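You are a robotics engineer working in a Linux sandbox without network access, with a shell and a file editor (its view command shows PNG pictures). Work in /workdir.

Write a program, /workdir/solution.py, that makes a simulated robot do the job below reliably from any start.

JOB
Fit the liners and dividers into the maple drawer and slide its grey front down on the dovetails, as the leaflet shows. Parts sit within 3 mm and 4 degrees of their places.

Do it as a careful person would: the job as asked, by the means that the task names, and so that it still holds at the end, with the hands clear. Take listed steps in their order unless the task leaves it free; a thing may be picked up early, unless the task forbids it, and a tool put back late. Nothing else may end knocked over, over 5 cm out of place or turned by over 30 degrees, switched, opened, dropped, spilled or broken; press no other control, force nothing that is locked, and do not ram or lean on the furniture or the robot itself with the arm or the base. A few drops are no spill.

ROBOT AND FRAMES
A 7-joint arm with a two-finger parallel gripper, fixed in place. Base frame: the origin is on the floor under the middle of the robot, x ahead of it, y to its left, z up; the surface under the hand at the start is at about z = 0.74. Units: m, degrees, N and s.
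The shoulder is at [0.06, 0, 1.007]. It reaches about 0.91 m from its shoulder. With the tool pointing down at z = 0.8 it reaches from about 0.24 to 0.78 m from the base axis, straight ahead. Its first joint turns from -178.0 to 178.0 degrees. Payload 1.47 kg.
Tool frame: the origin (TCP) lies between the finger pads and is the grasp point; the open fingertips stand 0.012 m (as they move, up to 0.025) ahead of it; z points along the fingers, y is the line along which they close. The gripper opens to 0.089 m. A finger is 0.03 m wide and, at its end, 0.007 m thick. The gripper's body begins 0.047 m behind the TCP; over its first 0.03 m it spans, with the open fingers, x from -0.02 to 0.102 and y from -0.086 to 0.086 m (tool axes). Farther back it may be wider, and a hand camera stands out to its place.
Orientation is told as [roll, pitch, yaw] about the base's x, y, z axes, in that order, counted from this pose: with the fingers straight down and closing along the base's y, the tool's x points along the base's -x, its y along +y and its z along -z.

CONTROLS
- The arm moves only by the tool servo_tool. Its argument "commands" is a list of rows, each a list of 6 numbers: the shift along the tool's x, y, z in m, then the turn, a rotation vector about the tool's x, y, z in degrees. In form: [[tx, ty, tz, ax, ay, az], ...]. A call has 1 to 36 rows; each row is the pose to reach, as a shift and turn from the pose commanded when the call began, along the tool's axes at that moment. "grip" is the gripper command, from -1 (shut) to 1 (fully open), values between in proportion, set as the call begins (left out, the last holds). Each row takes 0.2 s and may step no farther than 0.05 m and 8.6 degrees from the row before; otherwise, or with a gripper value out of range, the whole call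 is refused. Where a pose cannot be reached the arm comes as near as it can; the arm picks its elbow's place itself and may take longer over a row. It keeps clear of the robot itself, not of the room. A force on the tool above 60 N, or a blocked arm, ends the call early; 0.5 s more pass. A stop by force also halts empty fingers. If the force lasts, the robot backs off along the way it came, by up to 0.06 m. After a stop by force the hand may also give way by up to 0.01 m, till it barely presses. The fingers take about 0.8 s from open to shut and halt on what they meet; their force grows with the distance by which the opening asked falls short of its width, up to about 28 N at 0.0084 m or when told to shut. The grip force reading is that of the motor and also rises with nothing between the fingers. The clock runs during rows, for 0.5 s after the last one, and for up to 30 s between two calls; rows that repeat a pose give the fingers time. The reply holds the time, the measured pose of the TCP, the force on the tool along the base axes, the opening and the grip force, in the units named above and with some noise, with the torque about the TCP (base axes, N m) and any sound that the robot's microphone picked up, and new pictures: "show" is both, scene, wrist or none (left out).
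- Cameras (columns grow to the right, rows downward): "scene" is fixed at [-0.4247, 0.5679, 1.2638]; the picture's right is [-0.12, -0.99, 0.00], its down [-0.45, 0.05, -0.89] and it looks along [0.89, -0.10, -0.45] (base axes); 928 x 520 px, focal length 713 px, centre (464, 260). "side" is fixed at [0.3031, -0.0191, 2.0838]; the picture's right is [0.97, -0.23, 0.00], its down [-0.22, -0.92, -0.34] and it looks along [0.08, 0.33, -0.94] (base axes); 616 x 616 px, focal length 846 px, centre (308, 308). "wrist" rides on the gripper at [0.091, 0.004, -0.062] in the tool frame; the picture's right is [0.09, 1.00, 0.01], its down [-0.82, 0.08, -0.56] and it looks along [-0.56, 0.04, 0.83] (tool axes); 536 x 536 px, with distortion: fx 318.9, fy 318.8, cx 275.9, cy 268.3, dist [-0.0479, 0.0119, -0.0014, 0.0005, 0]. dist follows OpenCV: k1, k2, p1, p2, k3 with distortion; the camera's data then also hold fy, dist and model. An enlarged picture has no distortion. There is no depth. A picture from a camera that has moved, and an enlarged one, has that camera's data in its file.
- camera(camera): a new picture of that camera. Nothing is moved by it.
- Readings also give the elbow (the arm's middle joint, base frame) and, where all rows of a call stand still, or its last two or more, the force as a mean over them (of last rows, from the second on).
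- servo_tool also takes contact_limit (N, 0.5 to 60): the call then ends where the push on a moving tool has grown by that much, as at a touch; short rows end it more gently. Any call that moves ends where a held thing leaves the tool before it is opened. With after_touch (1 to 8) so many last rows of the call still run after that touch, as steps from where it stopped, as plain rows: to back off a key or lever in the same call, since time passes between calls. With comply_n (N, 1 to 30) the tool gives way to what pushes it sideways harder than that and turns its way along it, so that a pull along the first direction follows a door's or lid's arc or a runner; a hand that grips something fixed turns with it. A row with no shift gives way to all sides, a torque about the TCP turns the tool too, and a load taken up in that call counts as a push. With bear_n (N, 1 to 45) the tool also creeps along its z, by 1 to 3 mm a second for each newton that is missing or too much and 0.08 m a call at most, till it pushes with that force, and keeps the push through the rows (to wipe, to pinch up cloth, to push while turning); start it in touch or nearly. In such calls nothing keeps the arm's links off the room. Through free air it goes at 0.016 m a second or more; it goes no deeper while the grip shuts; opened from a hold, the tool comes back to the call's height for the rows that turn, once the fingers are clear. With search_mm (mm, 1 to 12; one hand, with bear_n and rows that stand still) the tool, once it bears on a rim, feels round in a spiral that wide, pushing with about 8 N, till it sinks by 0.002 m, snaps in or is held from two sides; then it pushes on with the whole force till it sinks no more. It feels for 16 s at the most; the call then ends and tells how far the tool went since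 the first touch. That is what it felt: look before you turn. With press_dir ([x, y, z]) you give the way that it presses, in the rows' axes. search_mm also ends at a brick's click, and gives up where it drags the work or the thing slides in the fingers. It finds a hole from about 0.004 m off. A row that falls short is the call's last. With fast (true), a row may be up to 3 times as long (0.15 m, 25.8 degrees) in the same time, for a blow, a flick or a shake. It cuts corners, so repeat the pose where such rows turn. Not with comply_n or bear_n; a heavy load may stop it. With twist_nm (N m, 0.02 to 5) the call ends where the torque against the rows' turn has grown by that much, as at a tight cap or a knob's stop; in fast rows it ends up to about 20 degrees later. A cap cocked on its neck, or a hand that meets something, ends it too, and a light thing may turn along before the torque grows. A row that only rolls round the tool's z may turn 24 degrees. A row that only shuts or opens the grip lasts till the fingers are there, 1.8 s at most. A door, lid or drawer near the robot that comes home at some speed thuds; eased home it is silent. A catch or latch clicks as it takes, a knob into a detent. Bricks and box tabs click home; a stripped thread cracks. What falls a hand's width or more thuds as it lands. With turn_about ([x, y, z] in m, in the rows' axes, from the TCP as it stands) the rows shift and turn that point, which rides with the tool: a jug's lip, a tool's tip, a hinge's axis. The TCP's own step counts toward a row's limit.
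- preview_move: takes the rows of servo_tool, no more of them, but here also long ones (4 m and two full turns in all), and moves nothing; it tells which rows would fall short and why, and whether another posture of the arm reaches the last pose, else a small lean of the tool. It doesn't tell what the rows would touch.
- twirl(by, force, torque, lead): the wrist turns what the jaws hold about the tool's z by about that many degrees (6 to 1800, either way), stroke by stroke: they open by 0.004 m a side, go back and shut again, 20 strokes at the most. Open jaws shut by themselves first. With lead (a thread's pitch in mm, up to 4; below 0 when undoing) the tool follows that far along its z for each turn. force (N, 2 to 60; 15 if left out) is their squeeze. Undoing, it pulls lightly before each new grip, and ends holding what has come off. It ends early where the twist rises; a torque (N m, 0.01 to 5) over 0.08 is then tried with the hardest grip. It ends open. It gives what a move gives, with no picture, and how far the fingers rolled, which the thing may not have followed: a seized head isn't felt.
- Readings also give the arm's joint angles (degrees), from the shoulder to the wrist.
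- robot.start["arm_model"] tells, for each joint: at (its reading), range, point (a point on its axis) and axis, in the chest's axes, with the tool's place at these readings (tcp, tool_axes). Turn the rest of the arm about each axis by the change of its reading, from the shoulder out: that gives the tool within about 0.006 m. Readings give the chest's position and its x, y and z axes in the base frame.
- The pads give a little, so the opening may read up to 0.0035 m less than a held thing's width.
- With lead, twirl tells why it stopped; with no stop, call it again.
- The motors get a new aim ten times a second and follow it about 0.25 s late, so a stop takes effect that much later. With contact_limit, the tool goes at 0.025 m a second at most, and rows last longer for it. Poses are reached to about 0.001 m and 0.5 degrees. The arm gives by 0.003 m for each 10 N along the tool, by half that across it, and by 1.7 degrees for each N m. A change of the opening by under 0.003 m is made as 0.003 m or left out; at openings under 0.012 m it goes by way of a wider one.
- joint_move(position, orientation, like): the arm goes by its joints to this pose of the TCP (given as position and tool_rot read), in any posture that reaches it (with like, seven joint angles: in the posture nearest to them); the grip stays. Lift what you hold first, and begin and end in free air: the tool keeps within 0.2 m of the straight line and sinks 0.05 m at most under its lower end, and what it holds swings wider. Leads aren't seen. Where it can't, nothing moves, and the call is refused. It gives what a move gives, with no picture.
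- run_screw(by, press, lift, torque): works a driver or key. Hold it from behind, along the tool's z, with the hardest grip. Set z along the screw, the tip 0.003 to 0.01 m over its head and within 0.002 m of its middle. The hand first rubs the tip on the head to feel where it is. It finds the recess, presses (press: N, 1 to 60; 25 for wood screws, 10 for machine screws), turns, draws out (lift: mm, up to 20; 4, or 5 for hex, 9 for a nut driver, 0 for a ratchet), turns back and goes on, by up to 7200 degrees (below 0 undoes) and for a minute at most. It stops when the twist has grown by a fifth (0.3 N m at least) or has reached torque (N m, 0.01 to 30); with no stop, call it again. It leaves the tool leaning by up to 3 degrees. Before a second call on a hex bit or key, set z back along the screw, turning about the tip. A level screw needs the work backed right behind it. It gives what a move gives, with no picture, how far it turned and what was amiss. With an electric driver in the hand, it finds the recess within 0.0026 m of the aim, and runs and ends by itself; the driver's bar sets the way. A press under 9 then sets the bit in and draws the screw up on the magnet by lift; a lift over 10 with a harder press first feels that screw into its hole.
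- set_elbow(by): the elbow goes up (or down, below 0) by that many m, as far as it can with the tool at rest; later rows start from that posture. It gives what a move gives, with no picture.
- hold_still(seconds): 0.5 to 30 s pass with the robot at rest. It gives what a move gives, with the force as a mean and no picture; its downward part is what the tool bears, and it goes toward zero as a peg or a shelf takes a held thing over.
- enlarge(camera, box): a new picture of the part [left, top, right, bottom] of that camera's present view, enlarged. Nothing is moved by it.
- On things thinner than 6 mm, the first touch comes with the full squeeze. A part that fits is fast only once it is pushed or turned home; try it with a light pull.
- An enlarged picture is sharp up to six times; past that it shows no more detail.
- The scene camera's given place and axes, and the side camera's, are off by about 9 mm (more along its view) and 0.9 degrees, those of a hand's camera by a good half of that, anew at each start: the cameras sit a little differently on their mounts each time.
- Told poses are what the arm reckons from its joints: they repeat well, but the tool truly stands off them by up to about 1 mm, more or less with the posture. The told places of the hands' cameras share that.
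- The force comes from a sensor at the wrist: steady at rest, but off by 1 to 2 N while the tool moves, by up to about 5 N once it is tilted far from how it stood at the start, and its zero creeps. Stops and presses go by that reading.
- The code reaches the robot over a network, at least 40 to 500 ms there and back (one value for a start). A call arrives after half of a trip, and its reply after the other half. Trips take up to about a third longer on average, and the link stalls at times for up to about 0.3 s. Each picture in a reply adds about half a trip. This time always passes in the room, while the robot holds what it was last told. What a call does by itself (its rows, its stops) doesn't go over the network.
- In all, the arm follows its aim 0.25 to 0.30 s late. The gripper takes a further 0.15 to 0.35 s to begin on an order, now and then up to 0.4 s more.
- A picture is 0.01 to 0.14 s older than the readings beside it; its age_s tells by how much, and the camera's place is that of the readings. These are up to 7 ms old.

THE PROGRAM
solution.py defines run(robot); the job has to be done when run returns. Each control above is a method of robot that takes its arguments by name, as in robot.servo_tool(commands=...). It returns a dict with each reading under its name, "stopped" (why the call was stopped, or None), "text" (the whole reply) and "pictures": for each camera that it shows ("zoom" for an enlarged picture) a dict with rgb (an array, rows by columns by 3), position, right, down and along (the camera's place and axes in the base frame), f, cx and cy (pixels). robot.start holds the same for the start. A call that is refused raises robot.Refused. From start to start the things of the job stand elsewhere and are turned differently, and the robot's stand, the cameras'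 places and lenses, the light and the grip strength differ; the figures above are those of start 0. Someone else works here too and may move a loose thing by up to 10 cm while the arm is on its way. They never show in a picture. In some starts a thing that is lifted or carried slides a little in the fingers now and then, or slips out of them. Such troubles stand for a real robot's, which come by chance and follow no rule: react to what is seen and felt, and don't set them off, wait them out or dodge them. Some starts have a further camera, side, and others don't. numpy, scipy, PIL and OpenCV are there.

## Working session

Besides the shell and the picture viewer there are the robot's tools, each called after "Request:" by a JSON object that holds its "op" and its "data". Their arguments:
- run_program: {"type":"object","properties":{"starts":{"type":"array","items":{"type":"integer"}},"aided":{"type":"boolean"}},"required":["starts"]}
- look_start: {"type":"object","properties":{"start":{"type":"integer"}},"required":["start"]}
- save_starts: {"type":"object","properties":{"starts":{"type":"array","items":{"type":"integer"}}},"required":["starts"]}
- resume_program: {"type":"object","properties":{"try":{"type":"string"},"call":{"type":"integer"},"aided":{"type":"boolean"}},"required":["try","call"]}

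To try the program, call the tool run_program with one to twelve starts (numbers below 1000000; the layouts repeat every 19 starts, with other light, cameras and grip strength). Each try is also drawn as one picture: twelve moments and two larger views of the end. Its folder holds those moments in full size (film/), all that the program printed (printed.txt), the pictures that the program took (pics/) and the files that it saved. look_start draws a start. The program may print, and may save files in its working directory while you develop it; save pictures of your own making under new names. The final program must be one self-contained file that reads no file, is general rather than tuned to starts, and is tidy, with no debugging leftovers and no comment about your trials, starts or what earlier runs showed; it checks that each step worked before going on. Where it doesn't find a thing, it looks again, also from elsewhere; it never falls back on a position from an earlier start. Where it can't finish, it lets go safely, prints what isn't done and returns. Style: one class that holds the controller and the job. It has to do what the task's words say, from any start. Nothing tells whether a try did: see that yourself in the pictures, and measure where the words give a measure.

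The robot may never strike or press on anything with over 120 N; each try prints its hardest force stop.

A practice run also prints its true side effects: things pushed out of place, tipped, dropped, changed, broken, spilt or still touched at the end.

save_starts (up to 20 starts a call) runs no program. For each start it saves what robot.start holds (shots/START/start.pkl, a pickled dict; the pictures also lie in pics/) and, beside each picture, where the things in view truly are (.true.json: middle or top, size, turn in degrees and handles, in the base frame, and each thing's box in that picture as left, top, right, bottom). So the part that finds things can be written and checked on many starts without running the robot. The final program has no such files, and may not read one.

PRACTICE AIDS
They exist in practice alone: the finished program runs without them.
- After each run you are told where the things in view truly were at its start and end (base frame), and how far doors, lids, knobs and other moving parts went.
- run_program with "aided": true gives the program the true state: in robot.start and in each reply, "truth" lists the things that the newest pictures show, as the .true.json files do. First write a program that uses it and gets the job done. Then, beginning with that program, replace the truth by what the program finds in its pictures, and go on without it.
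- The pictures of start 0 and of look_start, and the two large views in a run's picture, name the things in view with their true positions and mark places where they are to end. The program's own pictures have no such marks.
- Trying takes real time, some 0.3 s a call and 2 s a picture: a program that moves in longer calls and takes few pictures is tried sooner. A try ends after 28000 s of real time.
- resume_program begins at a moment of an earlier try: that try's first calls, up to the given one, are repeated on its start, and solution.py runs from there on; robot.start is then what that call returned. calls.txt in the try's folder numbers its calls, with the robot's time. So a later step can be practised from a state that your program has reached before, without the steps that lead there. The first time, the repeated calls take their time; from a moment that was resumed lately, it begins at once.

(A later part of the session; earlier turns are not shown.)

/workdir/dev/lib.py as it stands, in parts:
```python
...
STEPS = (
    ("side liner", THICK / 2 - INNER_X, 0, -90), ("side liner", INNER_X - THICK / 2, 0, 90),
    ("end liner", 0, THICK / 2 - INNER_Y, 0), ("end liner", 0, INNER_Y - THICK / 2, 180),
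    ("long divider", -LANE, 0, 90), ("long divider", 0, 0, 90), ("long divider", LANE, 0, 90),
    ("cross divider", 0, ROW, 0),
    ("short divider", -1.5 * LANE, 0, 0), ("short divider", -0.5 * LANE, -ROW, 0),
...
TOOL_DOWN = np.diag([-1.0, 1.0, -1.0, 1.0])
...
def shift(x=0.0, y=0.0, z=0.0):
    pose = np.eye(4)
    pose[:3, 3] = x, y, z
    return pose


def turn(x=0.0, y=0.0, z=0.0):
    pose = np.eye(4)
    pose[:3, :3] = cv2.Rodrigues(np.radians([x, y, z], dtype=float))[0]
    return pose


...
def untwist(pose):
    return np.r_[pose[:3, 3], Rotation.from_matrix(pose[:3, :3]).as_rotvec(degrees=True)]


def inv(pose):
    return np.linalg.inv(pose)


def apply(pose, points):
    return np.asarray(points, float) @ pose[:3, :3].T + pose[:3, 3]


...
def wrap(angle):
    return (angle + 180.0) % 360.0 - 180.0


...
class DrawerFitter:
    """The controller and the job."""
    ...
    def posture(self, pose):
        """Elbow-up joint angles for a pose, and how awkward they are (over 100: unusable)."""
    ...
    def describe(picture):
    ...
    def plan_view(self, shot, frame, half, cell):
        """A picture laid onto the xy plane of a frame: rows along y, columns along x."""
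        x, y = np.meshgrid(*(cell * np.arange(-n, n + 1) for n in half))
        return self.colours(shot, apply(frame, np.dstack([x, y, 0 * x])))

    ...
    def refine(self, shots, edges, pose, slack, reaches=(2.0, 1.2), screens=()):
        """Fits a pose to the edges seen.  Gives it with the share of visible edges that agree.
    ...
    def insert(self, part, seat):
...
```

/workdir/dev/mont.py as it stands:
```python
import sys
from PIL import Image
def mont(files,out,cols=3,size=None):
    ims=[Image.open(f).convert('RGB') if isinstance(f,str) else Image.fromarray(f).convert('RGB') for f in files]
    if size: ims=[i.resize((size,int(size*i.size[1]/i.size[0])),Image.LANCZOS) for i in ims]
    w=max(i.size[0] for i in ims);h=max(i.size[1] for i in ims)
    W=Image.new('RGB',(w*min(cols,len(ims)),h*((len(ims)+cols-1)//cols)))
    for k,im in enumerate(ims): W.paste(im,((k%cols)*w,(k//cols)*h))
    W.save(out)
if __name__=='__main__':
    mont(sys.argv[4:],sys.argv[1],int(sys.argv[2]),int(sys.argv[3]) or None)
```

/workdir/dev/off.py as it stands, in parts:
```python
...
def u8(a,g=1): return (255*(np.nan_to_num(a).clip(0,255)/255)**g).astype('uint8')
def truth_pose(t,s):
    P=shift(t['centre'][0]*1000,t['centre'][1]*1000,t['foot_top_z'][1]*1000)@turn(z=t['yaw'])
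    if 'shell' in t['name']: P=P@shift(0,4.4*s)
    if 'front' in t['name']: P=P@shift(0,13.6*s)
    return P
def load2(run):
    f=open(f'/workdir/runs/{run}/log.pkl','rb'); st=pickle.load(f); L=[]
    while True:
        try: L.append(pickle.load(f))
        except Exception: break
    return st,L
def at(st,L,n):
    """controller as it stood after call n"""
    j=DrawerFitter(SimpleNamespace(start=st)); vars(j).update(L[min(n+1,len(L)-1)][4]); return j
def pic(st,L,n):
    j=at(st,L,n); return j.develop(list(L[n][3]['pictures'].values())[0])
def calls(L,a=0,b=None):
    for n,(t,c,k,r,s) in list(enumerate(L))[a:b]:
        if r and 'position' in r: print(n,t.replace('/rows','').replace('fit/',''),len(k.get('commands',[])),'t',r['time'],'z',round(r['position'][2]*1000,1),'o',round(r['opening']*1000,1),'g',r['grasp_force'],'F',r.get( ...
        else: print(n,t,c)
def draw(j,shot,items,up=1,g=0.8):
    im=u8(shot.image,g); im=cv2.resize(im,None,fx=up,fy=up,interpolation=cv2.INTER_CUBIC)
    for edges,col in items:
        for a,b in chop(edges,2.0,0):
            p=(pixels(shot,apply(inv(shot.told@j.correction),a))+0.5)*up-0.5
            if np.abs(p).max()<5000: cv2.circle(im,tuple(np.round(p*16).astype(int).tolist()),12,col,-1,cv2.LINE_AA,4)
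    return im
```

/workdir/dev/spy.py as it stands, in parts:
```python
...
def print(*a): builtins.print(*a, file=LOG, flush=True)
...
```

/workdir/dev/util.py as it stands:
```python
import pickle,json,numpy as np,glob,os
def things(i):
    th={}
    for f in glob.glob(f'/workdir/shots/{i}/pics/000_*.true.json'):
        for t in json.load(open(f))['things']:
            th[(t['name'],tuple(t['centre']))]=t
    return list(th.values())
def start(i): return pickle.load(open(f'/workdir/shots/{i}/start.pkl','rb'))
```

Request:
{"op": "run_program", "data": {"starts": [13,16,11,0,1,2,3,4], "aided": true}}

```text
start 13: the program ran to its end; ended at 420 s after 251 calls; force stops 0; side effects: the hand isn't clear of w drawer front; picture: runs/010_start13/film.png
truly, at the start (base frame, m): open drawer shell middle [0.386, 0.232, 0.766], turned -143.0 degrees; grey drawer front middle [0.264, 0.55, 0.792], turned -149.0 degrees; side liner middle [0.576, 0.015, 0.765], turned -149.0 degrees; end liner middle [0.348, 0.395, 0.765], turned 31.0 degrees; side liner middle [0.536, 0.081, 0.765], turned 31.0 degrees; end liner middle [0.308, 0.461, 0.765], turned -149.0 degrees; long divider middle [0.328, 0.428, 0.765], turned 31.0 degrees; long divider middle [0.596, -0.018, 0.765], turned 31.0 degrees; long divider middle [0.556, 0.048, 0.765], turned -149.0 degrees; cross divider middle [0.285, 0.494, 0.765], turned -149.0 degrees; short divider middle [0.515, -0.123, 0.765], turned 31.0 degrees; short divider middle [0.586, -0.081, 0.765], turned 31.0 degrees; short divider middle [0.656, -0.038, 0.765], turned 31.0 degrees; short divider middle [0.727, 0.004, 0.765], turned 31.0 degrees; drawer leaflet middle [0.613, 0.411, 0.868], turned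 -55.0 degrees
truly, at the end (base frame, m): open drawer shell middle [0.386, 0.232, 0.766], turned -143.0 degrees; grey drawer front middle [0.265, 0.55, 0.792], turned -149.0 degrees; side liner middle [0.576, 0.014, 0.765], turned -149.0 degrees; end liner middle [0.348, 0.394, 0.765], turned 31.0 degrees; side liner middle [0.537, 0.081, 0.765], turned 31.0 degrees; end liner middle [0.308, 0.46, 0.765], turned -149.0 degrees; long divider middle [0.328, 0.427, 0.765], turned 31.0 degrees; long divider middle [0.596, -0.019, 0.765], turned 31.0 degrees; long divider middle [0.556, 0.047, 0.765], turned -149.0 degrees; cross divider middle [0.285, 0.494, 0.765], turned -149.0 degrees; short divider middle [0.516, -0.124, 0.765], turned 31.0 degrees; short divider middle [0.587, -0.082, 0.765], turned 31.0 degrees; short divider middle [0.656, -0.039, 0.765], turned 31.0 degrees; short divider middle [0.728, 0.003, 0.765], turned 31.0 degrees; drawer leaflet middle [0.613, 0.411, 0.868], turned -55.0 degrees

start 16: the program ran to its end; ended at 401 s after 239 calls; force stops 0; side effects: the hand isn't clear of w drawer front; picture: runs/010_start16/film.png
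truly, at the start (base frame, m): open drawer shell middle [0.42, -0.03, 0.768], turned 171.0 degrees; grey drawer front middle [0.532, 0.336, 0.794], turned 167.0 degrees; side liner middle [0.408, -0.191, 0.767], turned -13.0 degrees; end liner middle [0.507, 0.196, 0.767], turned 167.0 degrees; side liner middle [0.398, -0.23, 0.767], turned -13.0 degrees; end liner middle [0.38, -0.307, 0.767], turned 167.0 degrees; long divider middle [0.509, 0.238, 0.767], turned -13.0 degrees; long divider middle [0.49, 0.161, 0.767], turned 167.0 degrees; long divider middle [0.389, -0.268, 0.767], turned -13.0 degrees; cross divider middle [0.518, 0.276, 0.767], turned 167.0 degrees; short divider middle [0.246, -0.326, 0.767], turned -13.0 degrees; short divider middle [0.328, -0.346, 0.767], turned -13.0 degrees; short divider middle [0.41, -0.365, 0.767], turned -13.0 degrees; short divider middle [0.492, -0.384, 0.767], turned -13.0 degrees; drawer leaflet middle [0.701, -0.051, 0.869], turned -103.0 degrees
truly, at the end (base frame, m): open drawer shell middle [0.42, -0.03, 0.768], turned 171.0 degrees; grey drawer front middle [0.532, 0.336, 0.794], turned 167.0 degrees; side liner middle [0.383, -0.186, 0.767], turned -13.0 degrees; end liner middle [0.508, 0.196, 0.767], turned 167.0 degrees; side liner middle [0.398, -0.23, 0.767], turned -13.0 degrees; end liner middle [0.38, -0.307, 0.767], turned 167.0 degrees; long divider middle [0.511, 0.238, 0.767], turned -13.0 degrees; long divider middle [0.491, 0.161, 0.767], turned 167.0 degrees; long divider middle [0.395, -0.27, 0.767], turned -13.0 degrees; cross divider middle [0.518, 0.276, 0.767], turned 167.0 degrees; short divider middle [0.246, -0.326, 0.767], turned -13.0 degrees; short divider middle [0.328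, -0.346, 0.767], turned -13.0 degrees; short divider middle [0.41, -0.365, 0.767], turned -13.0 degrees; short divider middle [0.493, -0.384, 0.767], turned -13.0 degrees; drawer leaflet middle [0.701, -0.051, 0.869], turned -103.0 degrees

start 11: the program ran to its end; ended at 445 s after 251 calls; force stops 0; side effects: the hand isn't clear of w drawer front; picture: runs/010_start11/film.png
truly, at the start (base frame, m): open drawer shell middle [0.348, 0.308, 0.76], turned -46.0 degrees; grey drawer front middle [0.179, 0.591, 0.784], turned -143.0 degrees; side liner middle [0.281, 0.458, 0.759], turned 37.0 degrees; end liner middle [0.259, 0.487, 0.759], turned -143.0 degrees; side liner middle [0.531, 0.132, 0.759], turned -143.0 degrees; end liner middle [0.508, 0.162, 0.759], turned -143.0 degrees; long divider middle [0.236, 0.517, 0.759], turned 37.0 degrees; long divider middle [0.575, 0.074, 0.759], turned 37.0 degrees; long divider middle [0.553, 0.103, 0.759], turned 37.0 degrees; cross divider middle [0.214, 0.546, 0.759], turned -143.0 degrees; short divider middle [0.515, -0.03, 0.759], turned 37.0 degrees; short divider middle [0.573, 0.013, 0.759], turned 37.0 degrees; short divider middle [0.635, 0.061, 0.759], turned 37.0 degrees; short divider middle [0.698, 0.109, 0.759], turned 37.0 degrees; drawer leaflet middle [0.583, 0.457, 0.863], turned -52.0 degrees
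truly, at the end (base frame, m): open drawer shell middle [0.348, 0.308, 0.76], turned -46.0 degrees; grey drawer front middle [0.18, 0.591, 0.784], turned -143.0 degrees; side liner middle [0.281, 0.459, 0.759], turned 37.0 degrees; end liner middle [0.259, 0.487, 0.759], turned -143.0 degrees; side liner middle [0.531, 0.132, 0.759], turned -143.0 degrees; end liner middle [0.508, 0.162, 0.759], turned -143.0 degrees; long divider middle [0.236, 0.517, 0.759], turned 37.0 degrees; long divider middle [0.576, 0.074, 0.759], turned 37.0 degrees; long divider middle [0.554, 0.103, 0.759], turned 37.0 degrees; cross divider middle [0.214, 0.546, 0.759], turned -143.0 degrees; short divider middle [0.516, -0.03, 0.759], turned 37.0 degrees; short divider middle [0.573, 0.012, 0.759], turned 37.0 degrees; short divider middle [0.635, 0.061, 0.759], turned 37.0 degrees; short divider middle [0.698, 0.109, 0.759], turned 37.0 degrees; drawer leaflet middle [0.583, 0.457, 0.863], turned -52.0 degrees

start 0: the program ran to its end; ended at 347 s after 212 calls; force stops 0; side effects: none; picture: runs/010_start0/film.png
truly, at the start (base frame, m): open drawer shell middle [0.403, 0.441, 0.772], turned -40.0 degrees; grey drawer front middle [0.19, 0.721, 0.798], turned -139.0 degrees; side liner middle [0.595, 0.251, 0.771], turned -139.0 degrees; end liner middle [0.255, 0.645, 0.771], turned 41.0 degrees; side liner middle [0.307, 0.585, 0.771], turned -139.0 degrees; end liner middle [0.577, 0.29, 0.771], turned -139.0 degrees; long divider middle [0.543, 0.311, 0.771], turned 41.0 degrees; long divider middle [0.229, 0.675, 0.771], turned -139.0 degrees; long divider middle [0.621, 0.221, 0.771], turned -139.0 degrees; cross divider middle [0.281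, 0.615, 0.771], turned -139.0 degrees; short divider middle [0.558, 0.101, 0.771], turned 41.0 degrees; short divider middle [0.616, 0.152, 0.771], turned 38.0 degrees; short divider middle [0.685, 0.211, 0.771], turned 41.0 degrees; short divider middle [0.749, 0.266, 0.771], turned 41.0 degrees; drawer leaflet middle [0.631, 0.621, 0.873], turned -45.0 degrees; black lead plug middle [0.724, 0.08, 0.746], turned -66.0 degrees
truly, at the end (base frame, m): open drawer shell middle [0.403, 0.441, 0.772], turned -40.0 degrees; grey drawer front middle [0.19, 0.721, 0.798], turned -139.0 degrees; side liner middle [0.596, 0.25, 0.771], turned -139.0 degrees; end liner middle [0.255, 0.645, 0.771], turned 41.0 degrees; side liner middle [0.308, 0.585, 0.771], turned -139.0 degrees; end liner middle [0.578, 0.29, 0.771], turned -139.0 degrees; long divider middle [0.544, 0.31, 0.771], turned 41.0 degrees; long divider middle [0.229, 0.675, 0.771], turned -139.0 degrees; long divider middle [0.621, 0.22, 0.771], turned -139.0 degrees; cross divider middle [0.281, 0.615, 0.771], turned -139.0 degrees; short divider middle [0.558, 0.101, 0.771], turned 41.0 degrees; short divider middle [0.616, 0.151, 0.771], turned 38.0 degrees; short divider middle [0.686, 0.211, 0.771], turned 41.0 degrees; short divider middle [0.749, 0.266, 0.771], turned 41.0 degrees; black lead plug middle [0.724, 0.08, 0.746], turned -66.0 degrees; black lead plug middle [0.758, 0.077, 0.746], turned -40.0 degrees

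start 1: the program ran to its end; ended at 409 s after 251 calls; force stops 0; side effects: the hand isn't clear of w drawer front; picture: runs/010_start1/film.png
truly, at the start (base frame, m): open drawer shell middle [0.387, 0.347, 0.764], turned -61.0 degrees; grey drawer front middle [0.184, 0.631, 0.789], turned -143.0 degrees; side liner middle [0.286, 0.497, 0.763], turned 37.0 degrees; end liner middle [0.241, 0.556, 0.763], turned 37.0 degrees; side liner middle [0.263, 0.527, 0.763], turned 37.0 degrees; end liner middle [0.219, 0.586, 0.763], turned 37.0 degrees; long divider middle [0.578, 0.112, 0.763], turned 37.0 degrees; long divider middle [0.533, 0.171, 0.763], turned 37.0 degrees; long divider middle [0.556, 0.141, 0.763], turned 37.0 degrees; cross divider middle [0.511, 0.2, 0.763], turned 37.0 degrees; short divider middle [0.512, 0.004, 0.763], turned 37.0 degrees; short divider middle [0.575, 0.051, 0.763], turned 37.0 degrees; short divider middle [0.638, 0.099, 0.763], turned 37.0 degrees; short divider middle [0.7, 0.146, 0.763], turned 37.0 degrees; drawer leaflet middle [0.6, 0.517, 0.867], turned -59.0 degrees
truly, at the end (base frame, m): open drawer shell middle [0.387, 0.347, 0.764], turned -61.0 degrees; grey drawer front middle [0.185, 0.632, 0.789], turned -143.0 degrees; side liner middle [0.286, 0.497, 0.763], turned 37.0 degrees; end liner middle [0.241, 0.556, 0.763], turned 37.0 degrees; side liner middle [0.263, 0.527, 0.763], turned 37.0 degrees; end liner middle [0.219, 0.586, 0.763], turned 37.0 degrees; long divider middle [0.578, 0.111, 0.763], turned 37.0 degrees; long divider middle [0.533, 0.171, 0.763], turned 37.0 degrees; long divider middle [0.556, 0.14, 0.763], turned 37.0 degrees; cross divider middle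 [0.512, 0.2, 0.763], turned 37.0 degrees; short divider middle [0.512, 0.004, 0.763], turned 37.0 degrees; short divider middle [0.575, 0.051, 0.763], turned 37.0 degrees; short divider middle [0.637, 0.098, 0.763], turned 37.0 degrees; short divider middle [0.7, 0.146, 0.763], turned 37.0 degrees; drawer leaflet middle [0.6, 0.517, 0.867], turned -59.0 degrees

start 2: the program ran to its end; ended at 430 s after 251 calls; force stops 0; side effects: the hand isn't clear of w drawer front; picture: runs/010_start2/film.png
truly, at the start (base frame, m): open drawer shell middle [0.36, 0.17, 0.763], turned 17.0 degrees; grey drawer front middle [0.326, 0.522, 0.788], turned -168.0 degrees; side liner middle [0.361, 0.354, 0.762], turned 12.0 degrees; end liner middle [0.345, 0.428, 0.762], turned 12.0 degrees; side liner middle [0.338, 0.465, 0.762], turned 12.0 degrees; end liner middle [0.353, 0.391, 0.762], turned 12.0 degrees; long divider middle [0.436, -0.008, 0.762], turned 12.0 degrees; long divider middle [0.444, -0.045, 0.762], turned 12.0 degrees; long divider middle [0.452, -0.082, 0.762], turned 12.0 degrees; cross divider middle [0.459, -0.118, 0.762], turned 12.0 degrees; short divider middle [0.352, -0.189, 0.762], turned 12.0 degrees; short divider middle [0.43, -0.173, 0.762], turned 12.0 degrees; short divider middle [0.508, -0.156, 0.762], turned 12.0 degrees; short divider middle [0.587, -0.14, 0.762], turned 12.0 degrees; black lead plug middle [0.556, -0.262, 0.739], turned -83.0 degrees; black lead middle [0.418, -0.306, 0.735]
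truly, at the end (base frame, m): open drawer shell middle [0.36, 0.17, 0.763], turned 17.0 degrees; grey drawer front middle [0.326, 0.522, 0.788], turned -168.0 degrees; side liner middle [0.36, 0.354, 0.762], turned 12.0 degrees; end liner middle [0.345, 0.428, 0.762], turned 12.0 degrees; side liner middle [0.338, 0.465, 0.762], turned 12.0 degrees; end liner middle [0.353, 0.391, 0.762], turned 12.0 degrees; long divider middle [0.436, -0.008, 0.762], turned 12.0 degrees; long divider middle [0.444, -0.045, 0.762], turned 12.0 degrees; long divider middle [0.452, -0.082, 0.762], turned 12.0 degrees; cross divider middle [0.459, -0.118, 0.762], turned 12.0 degrees; short divider middle [0.352, -0.189, 0.762], turned 12.0 degrees; short divider middle [0.43, -0.173, 0.762], turned 12.0 degrees; short divider middle [0.508, -0.156, 0.762], turned 12.0 degrees; short divider middle [0.586, -0.14, 0.762], turned 12.0 degrees

start 3: the program ran to its end; ended at 430 s after 239 calls; force stops 1, the hardest at 60 N; side effects: the hand isn't clear of w drawer front; picture: runs/010_start3/film.png
truly, at the start (base frame, m): open drawer shell middle [0.411, 0.283, 0.767], turned 99.0 degrees; grey drawer front middle [0.36, 0.619, 0.792], turned -165.0 degrees; side liner middle [0.376, 0.562, 0.766], turned 15.0 degrees; end liner middle [0.53, -0.015, 0.766], turned -165.0 degrees; side liner middle [0.386, 0.525, 0.766], turned -165.0 degrees; end liner middle [0.5, 0.096, 0.766], turned -165.0 degrees; long divider middle [0.405, 0.451, 0.766], turned -165.0 degrees; long divider middle [0.395, 0.488, 0.766], turned -165.0 degrees; long divider middle [0.51, 0.059, 0.766], turned 15.0 degrees; cross divider middle [0.52, 0.022, 0.766], turned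 -165.0 degrees; short divider middle [0.425, -0.093, 0.766], turned 15.0 degrees; short divider middle [0.503, -0.072, 0.766], turned 15.0 degrees; short divider middle [0.582, -0.051, 0.766], turned 15.0 degrees; short divider middle [0.656, -0.031, 0.766], turned 17.0 degrees; black lead middle [0.478, -0.207, 0.738]; black lead plug middle [0.593, -0.21, 0.742], turned -102.0 degrees
truly, at the end (base frame, m): open drawer shell middle [0.411, 0.283, 0.767], turned 99.0 degrees; grey drawer front middle [0.361, 0.619, 0.792], turned -165.0 degrees; side liner middle [0.376, 0.562, 0.766], turned 15.0 degrees; end liner middle [0.545, -0.004, 0.776], turned -162.0 degrees; side liner middle [0.385, 0.525, 0.766], turned -165.0 degrees; end liner middle [0.5, 0.096, 0.766], turned -165.0 degrees; long divider middle [0.406, 0.451, 0.766], turned -165.0 degrees; long divider middle [0.393, 0.487, 0.766], turned -165.0 degrees; long divider middle [0.511, 0.059, 0.766], turned 15.0 degrees; cross divider middle [0.521, 0.019, 0.766], turned -165.0 degrees; short divider middle [0.425, -0.093, 0.766], turned 15.0 degrees; short divider middle [0.503, -0.072, 0.766], turned 15.0 degrees; short divider middle [0.584, -0.051, 0.766], turned 15.0 degrees; short divider middle [0.657, -0.031, 0.766], turned 17.0 degrees; drawer leaflet middle [0.703, 0.412, 0.868], turned -76.0 degrees

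start 4: the program ran to its end; ended at 279 s after 179 calls; force stops 0; side effects: none; picture: runs/010_start4/film.png
truly, at the start (base frame, m): open drawer shell middle [0.357, 0.48, 0.774], turned -29.0 degrees; grey drawer front middle [0.081, 0.7, 0.8], turned -123.0 degrees; side liner middle [0.222, 0.598, 0.773], turned 56.0 degrees; end liner middle [0.158, 0.641, 0.773], turned 56.0 degrees; side liner middle [0.19, 0.62, 0.773], turned 56.0 degrees; end liner middle [0.126, 0.662, 0.773], turned 56.0 degrees; long divider middle [0.528, 0.395, 0.773], turned 56.0 degrees; long divider middle [0.56, 0.374, 0.773], turned 56.0 degrees; long divider middle [0.592, 0.353, 0.773], turned 56.0 degrees; cross divider middle [0.624, 0.331, 0.773], turned 56.0 degrees; short divider middle [0.596, 0.204, 0.773], turned 56.0 degrees; short divider middle [0.641, 0.272, 0.773], turned 56.0 degrees; short divider middle [0.686, 0.339, 0.773], turned 56.0 degrees; short divider middle [0.731, 0.407, 0.773], turned 56.0 degrees
truly, at the end (base frame, m): open drawer shell middle [0.357, 0.48, 0.774], turned -29.0 degrees; grey drawer front middle [0.081, 0.7, 0.8], turned -123.0 degrees; side liner middle [0.223, 0.599, 0.773], turned 56.0 degrees; end liner middle [0.158, 0.641, 0.773], turned 56.0 degrees; side liner middle [0.19, 0.62, 0.773], turned 56.0 degrees; end liner middle [0.126, 0.662, 0.773], turned 56.0 degrees; long divider middle [0.528, 0.395, 0.773], turned 56.0 degrees; long divider middle [0.561, 0.374, 0.773], turned 56.0 degrees; long divider middle [0.592, 0.353, 0.773], turned 56.0 degrees; cross divider middle [0.625, 0.332, 0.773], turned 56.0 degrees; short divider middle [0.596, 0.205, 0.773], turned 56.0 degrees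; short divider middle [0.641, 0.271, 0.773], turned 56.0 degrees; short divider middle [0.686, 0.339, 0.773], turned 56.0 degrees; short divider middle [0.731, 0.407, 0.773], turned 56.0 degrees; black lead plug middle [0.807, 0.253, 0.75], turned -19.0 degrees; black lead plug middle [0.841, 0.224, 0.75], turned -5.0 degrees
```

```bash
cd /workdir; cat > dev/slips.py <<'E'
import re,sys,glob
for f in sorted(glob.glob(f'/workdir/runs/{sys.argv[1]}_*/log.txt')):
    print(f.split('/')[-2])
    for k,l in enumerate(open(f)):
        v=[tuple(map(int,m)) for m in re.findall(r'(-?\d+),(-?\d+),h(\d+)',l)]
        if not v: 
            if 'REFUSED' in l or 'Error' in l: print('  ',l.strip()[:200])
        elif 'LOST' in l or max(abs(a-b) for x in v for a,b in zip(x,v[0]))>1: print('  ',k,l.strip())
E
python dev/slips.py 010
```

```text
010_start0
   REFUSED travel/swing joint_move it found no way there; nothing moved
   raise RuntimeError("the arm could not get there")
   RuntimeError: the arm could not get there
010_start1
010_start11
010_start13
   2 side l 0 g -1,27,h49 | up 0,26,h48 | top 0,27,h49 | sw -0,33,h49 | dn 0,33,h48 | bk 0,33,h48
   3 end li 26 g -27,27,h49 | up -26,46,h49 | top -27,46,h49 | sw -27,45,h48 | dn -27,45,h49 | bk -27,46,h48
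   5 long d 26 g -26,28,h49 | up -26,27,h48 | top -26,27,h48 | sw -26,27,h49 | dn -26,27,h48 | bk -26,26,h49
   9 short  0 g -1,27,h49 | up -0,27,h49 | top -0,27,h48 | sw 1,27,h49 | dn 0,26,h49 | bk 0,27,h48
   10 short  0 g -0,27,h49 | up -1,27,h48 | top -0,27,h48 | sw 0,30,h49 | dn 0,29,h49 | bk -0,36,h48
   11 grey d 0 g -0,55,h102 | up -0,55,h101 | top -0,54,h101 | sw -0,59,h102 | dn -0,59,h102 | bk 0,65,h102
010_start16
   4 long d 0 g 1,28,h50 | up 0,28,h50 | top 0,28,h50 | sw 0,28,h49 | dn -0,27,h49 | bk 1,34,h50
   6 long d 0 g 0,28,h50 | up 6,58,h50 LOST at 30
   11 grey d 0 g -0,56,h105 | up 0,55,h104 | top 0,56,h104 | sw -0,59,h106 | dn -0,58,h105 | bk -0,59,h105
010_start2
010_start3
   4 long d 0 g 0,27,h48 | up -2,58,h48 LOST at 31
   6 cross  0 g -4,47,h49 | up 0,56,h49 | top 0,165,h49 | sw 43,165,h49 | dn 44,146,h49 | bk 0,166,h49
   9 short  0 g -0,27,h48 | up -0,28,h48 | top -0,28,h48 | sw 0,33,h48 | dn 1,33,h48 | bk 1,33,h49
   11 grey d 0 g 0,53,h101 | up 1,53,h101 | top 1,54,h101 | sw -0,58,h101 | dn 0,58,h102 | bk -0,58,h101
010_start4
   4 long d 0 g 0,26,h47 | up 1,58,h47 LOST at 31
   5 long d 26 g -26,26,h47 | up -26,26,h49 | top -26,26,h48 | sw -26,26,h48 | dn -26,26,h48 | bk -27,26,h48
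   6 cross  0 g 1,26,h48 | up 0,27,h48 | top 1,27,h48 | sw 1,29,h48 | dn 1,29,h48 | bk 0,32,h48
   REFUSED travel/swing joint_move it found no way there; nothing moved
   raise RuntimeError("the arm could not get there")
   RuntimeError: the arm could not get there
```

```bash
cd /workdir; cat > dev/moved.py <<'E'
import sys; sys.path.insert(0,'/workdir/dev')
from off import *
for r in sorted(glob.glob(f'/workdir/runs/{sys.argv[1]}*')):
    st,L=load2(r.split('/')[-1]); print(r.split('/')[-1]); K=[dict(t) for t in st['truth']]; last=0
    for n,l in enumerate(L):
        if l[3] and l[3].get('pictures') and 'position' in l[3]:
            for u in l[3]['truth']:
                c=[t for t in K if t['name']==u['name']]
                if not c or 'lead' in u['name']: continue
                t=min(c,key=lambda t:np.linalg.norm(np.array(t['centre'])-u['centre'])); d=1000*(np.array(u['centre'])-t['centre'])
                near=np.linalg.norm(np.array(u['centre'])-l[3]['position'])<0.075 and l[3]['opening']>0.003 and (abs(apply(inv(at(st,L,n).tool),1000*np.array(u['centre']))[1])<3 or 'front' in u['name'])
                if not near and (np.linalg.norm(d)>2.5 or abs(wrap(u['yaw']-t['yaw']))>1.5):
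                    print('  call',n,'t',l[3]['time'],u['name'],'moved',turn(z=t['yaw'])[:3,:3].T@d,wrap(u['yaw']-t['yaw']),u['foot_top_z'],'tool dist',round(np.linalg.norm(np.array(u['centre'])-l[3]['position']),3)); t.update(u)
E
python dev/moved.py 010; python - <<'E'
import sys; sys.path.insert(0,'/workdir/dev')
from off import *
st,L=load2('010_start3')
for n,l in enumerate(L):
    if l[3] and l[3].get('stopped'): calls(L,n,n+1)
E
```

```text
010_start0
010_start1
010_start11
010_start13
010_start16
  call 27 t 47.5 side liner moved [-25.48  -0.75   0.  ] 0.0 [0.742, 0.792] tool dist 0.406
  call 134 t 226.3 long divider moved [ 6.3 -0.6  0. ] 0.0 [0.742, 0.792] tool dist 0.059
010_start2
010_start3
  call 27 t 51.5 end liner moved [-14.7   -8.49  10.  ] 4.0 [0.741, 0.811] tool dist 0.551
  call 120 t 217.5 cross divider moved [-0.19  3.16  0.  ] 0.0 [0.741, 0.79] tool dist 0.047
  call 141 t 254.4 end liner moved [-2.51  1.92  0.  ] -1.0 [0.741, 0.811] tool dist 0.15
010_start4
18 move 5 t 33.2 z 864.7 o 0.0 g 16.7 F [0.4, 0.1, 0.0] stopped in row 3: the held thing left the tool; the commanded pose is now the measured one 
19 move 25 t 38.0 z 815.9 o 0.0 g 15.9 F [0.2, 0.4, 0.1] stopped in row 20: the force on the tool changed by as much as was asked; the commanded po 
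91 move 7 t 167.7 z 823.7 o 0.0 g 17.4 F [0.3, 0.3, -0.2] stopped in row 7: the held thing left the tool; the commanded pose is now the measured one 
119 set_grip 3 t 216.6 z 814.4 o 0.0 g 15.0 F [-15.22, -0.4, 41.63] stopped in row 1: the force on the tool passed its limit at 60 N (the readings are from af 
133 move 17 t 240.1 z 814.7 o 5.6 g 0.1 F [-1.5, 2.2, 2.6] stopped in row 12: the force on the tool changed by as much as was asked; the commanded po 
```

```bash
cd /workdir; python - <<'E'
import sys; sys.path.insert(0,'/workdir/dev')
from off import *
for s in (16,13,4):
    st,L=load2(f'010_start{s}'); print(s)
    for n,l in enumerate(L):
        if l[3] and l[3].get('stopped'): calls(L,n,n+1)
# reach check over layouts
for i in range(19):
    T=things(i); j=DrawerFitter(SimpleNamespace(start=start(i))); S=truth_pose([t for t in T if 'shell' in t['name']][0],1); out=[]
    def need(P,up,off=0):
        for p in (0,5,10,15,20,25,30,35):
            a=min(j.posture(shift(z=up)@P@turn(z=w)@TOOL_DOWN@shift(off,0,-3)@turn(y=p))[1] for w in (0,180))
            if a<30: return p
        return 99
    sh=[truth_pose(t,1) for t in T if 'short' in t['name']]; bd=[truth_pose(t,1) for t in T if 'liner' in t['name'] or 'long' in t['name'] or 'cross' in t['name']]
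    F=truth_pose([t for t in T if 'drawer front' in t['name']][0],1)
    print(i,'short',max(need(P,0) for P in sh),max(need(P,80) for P in sh),max(need(P,140) for P in sh),'board',max(need(P,140) for P in bd),'front',need(F,0),need(F,90),'seats',[need(S@shift(x,y,40 if k=='front' else -7)@turn(z=a),90 if k=='front' else 140) for k,x,y,a in STEPS])
E
```

```text
16
18 move 5 t 30.0 z 848.9 o 0.0 g 21.7 F [0.1, 0.2, 0.2] stopped in row 4: the held thing left the tool; the commanded pose is now the measured one 
19 move 19 t 33.5 z 816.1 o 0.0 g 21.8 F [0.3, -0.1, 0.7] stopped in row 15: the force on the tool changed by as much as was asked; the commanded po 
134 rows 1 t 226.3 z 825.3 o 0.0 g 22.5 F [0.12, 0.25, -0.09] stopped in row 1: the held thing left the tool; the commanded pose is now the measured one 
13
61 move 17 t 103.4 z 798.5 o 9.7 g 27.9 F [-0.7, 0.4, 0.7] stopped in row 17: the force on the tool changed by as much as was asked; the commanded po 
82 move 17 t 137.2 z 811.0 o 8.8 g 28.0 F [-0.1, 0.7, -0.1] stopped in row 14: the force on the tool changed by as much as was asked; the commanded po 
229 move 17 t 384.1 z 805.9 o 9.7 g 28.1 F [0.1, 0.7, -0.4] stopped in row 16: the force on the tool changed by as much as was asked; the commanded po 
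249 move 17 t 418.1 z 857.2 o 18.5 g 28.3 F [-0.6, 0.3, -2.6] stopped in row 16: the force on the tool changed by as much as was asked; the commanded po 
4
91 move 7 t 144.7 z 830.7 o 0.0 g 23.0 F [0.0, -0.1, -0.1] stopped in row 7: the held thing left the tool; the commanded pose is now the measured one 
0 short 5 10 10 board 0 front 5 10 seats [0, 0, 0, 0, 0, 0, 0, 0, 0, 0, 0, 0, 0]
1 short 0 0 0 board 0 front 0 0 seats [0, 0, 0, 0, 0, 0, 0, 0, 0, 0, 0, 0, 0]
2 short 5 0 0 board 0 front 0 0 seats [30, 0, 0, 0, 5, 0, 0, 0, 10, 0, 0, 0, 0]
3 short 0 0 0 board 0 front 0 0 seats [0, 0, 0, 0, 0, 0, 0, 0, 0, 0, 0, 0, 0]
4 short 20 20 25 board 0 front 0 0 seats [0, 0, 0, 0, 0, 0, 0, 0, 0, 0, 0, 0, 0]
5 short 0 0 0 board 0 front 0 0 seats [0, 0, 99, 0, 0, 0, 0, 0, 0, 0, 0, 0, 99]
6 short 0 0 0 board 0 front 0 0 seats [0, 99, 0, 0, 0, 0, 0, 0, 0, 0, 0, 10, 0]
7 short 0 0 0 board 0 front 0 0 seats [0, 0, 0, 0, 0, 0, 0, 0, 0, 0, 0, 0, 0]
8 short 0 0 0 board 0 front 15 20 seats [0, 0, 0, 0, 0, 0, 0, 0, 0, 0, 0, 0, 0]
9 short 0 0 0 board 0 front 0 0 seats [0, 0, 0, 5, 0, 0, 0, 0, 0, 0, 0, 0, 0]
10 short 0 0 0 board 0 front 0 0 seats [0, 0, 0, 0, 0, 0, 0, 0, 0, 0, 0, 0, 0]
11 short 0 0 0 board 0 front 0 0 seats [0, 0, 0, 0, 0, 0, 0, 0, 0, 0, 0, 0, 5]
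12 short 0 0 0 board 0 front 0 0 seats [0, 0, 25, 0, 0, 0, 0, 0, 0, 0, 0, 0, 99]
13 short 0 0 0 board 0 front 0 0 seats [0, 10, 0, 0, 0, 0, 0, 0, 0, 0, 0, 0, 0]
14 short 0 0 0 board 0 front 0 0 seats [0, 0, 0, 0, 0, 0, 0, 0, 0, 0, 0, 0, 0]
15 short 0 0 0 board 0 front 0 0 seats [0, 20, 0, 0, 0, 0, 0, 0, 0, 0, 0, 0, 0]
16 short 0 0 0 board 0 front 0 0 seats [0, 99, 0, 0, 0, 0, 0, 0, 0, 0, 0, 5, 0]
17 short 0 0 0 board 0 front 0 0 seats [0, 0, 0, 0, 0, 0, 0, 0, 0, 0, 0, 0, 0]
18 short 0 0 0 board 0 front 0 0 seats [0, 99, 0, 0, 0, 0, 0, 0, 0, 0, 0, 99, 0]
```

```bash
cd /workdir; python - <<'E'
import sys; sys.path.insert(0,'/workdir/dev')
from off import *
ims=[]
for r in ('009_start11','009_start13','009_start16'):
    st,L=load2(r); print(r)
    for n,l in enumerate(L):
        if l[0].endswith(('pick/snap/rows','inspect/snap/rows','push_home/snap/rows')):
            j=at(st,L,n); s=j.describe(l[3]['pictures']['wrist']); tool=s.told@inv(j.mount); o=j.opening/2; tip=25-0.0011*j.opening**2
            out=[];EE=[]
            for sg in (1,-1):
                E=np.array([[(-14,sg*o,tip),(14,sg*o,tip)],[(-16,sg*o,-5),(-16,sg*o,tip-2)]]); EE.append((apply(tool,E),(255,0,0)))
                P,q=j.refine([s],E/j.scale,tool,(0,5,0,0,0,0)); out.append((inv(tool)@P)[1,3])
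            print('  ',n,round(j.opening,1),'centre %.2f half-gap %.2f'%(np.mean(out),(out[0]-out[1])/2))
            if n in (45,97): ims.append(draw(j,s,EE,2)[600:,250:850].copy())
    print(np.array([untwist(inv(at(st,L,n).aim)@at(st,L,n).tool) for n in range(61,68,2)]))
E
```

```text
009_start11
   45 16.8 centre -0.46 half-gap 0.20
   47 16.8 centre -0.51 half-gap 0.16
[[-0.08 -0.03  0.15  0.1  -0.11  0.  ]
 [-0.05  0.03  0.16  0.1  -0.27 -0.12]
 [ 0.1   0.03  0.55  0.1  -0.17 -0.12]
 [ 0.09  0.03 -0.75  0.1  -0.27 -0.12]]
009_start13
   45 17.2 centre 0.17 half-gap 0.31
   47 17.2 centre 0.17 half-gap 0.24
   94 60.5 centre 0.00 half-gap 0.00
   98 60.5 centre 0.21 half-gap 0.46
   105 17.2 centre 0.16 half-gap 0.16
   107 17.2 centre 0.11 half-gap 0.07
[[-0.16  0.3  -0.65  0.    0.03 -0.13]
 [ 0.1  -0.01 -0.36  0.1  -0.27 -0.02]
 [-0.04  0.01 -0.16  0.1  -0.27 -0.02]
 [ 0.04  0.07 -0.36  0.1  -0.27 -0.02]]
009_start16
   45 18.4 centre 1.31 half-gap -0.59
   47 18.4 centre -0.54 half-gap 0.45
   93 59.8 centre -0.85 half-gap -0.85
   97 59.8 centre 0.44 half-gap 0.45
   104 18.0 centre 1.34 half-gap -0.51
   106 18.0 centre 1.21 half-gap -0.47
[[ 0.38 -0.34  0.13  0.1  -0.2  -0.04]
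 [ 0.08 -0.01  0.1   0.1   0.01 -0.07]
 [ 0.15 -0.22 -0.2   0.1   0.01 -0.07]
 [ 0.06 -0.11 -0.2   0.1   0.01 -0.07]]
```

```bash
cd /workdir; python - <<'E'
import sys; sys.path.insert(0,'/workdir/dev')
from off import *
st,L=load2('009_start16'); j=at(st,L,44)
P=[p for p in j.parts if 'short' in p.kind]; P=sorted(P,key=lambda p:p.pose[0,3])[1].pose
B=[p for p in j.parts if 'end' in p.kind]; B=sorted(B,key=lambda p:p.pose[1,3])[0].pose
ims=[]
N=[n for n,l in enumerate(L[:43]) if l[3] and l[3].get('pictures')]
for Q in (P,B):
  c=[]
  for n in N:
    s=pic(st,L,n); eye=(inv(Q)@s.told)[:3,3]; F=Q@shift(0,np.sign(eye[1])*4.9,-25)@turn(x=-90)
    v=j.plan_view(s,F,(330,110),1/3)
    if np.isfinite(v).mean()>0.9: c.append((abs(eye[1])/eye[2],u8(v,0.7)))
  c.sort(key=lambda a:abs(a[0]-0.6)); ims.append(c[0][1])
mont(ims,'pics/m.png',1)
E
```

```text
(no output)
```

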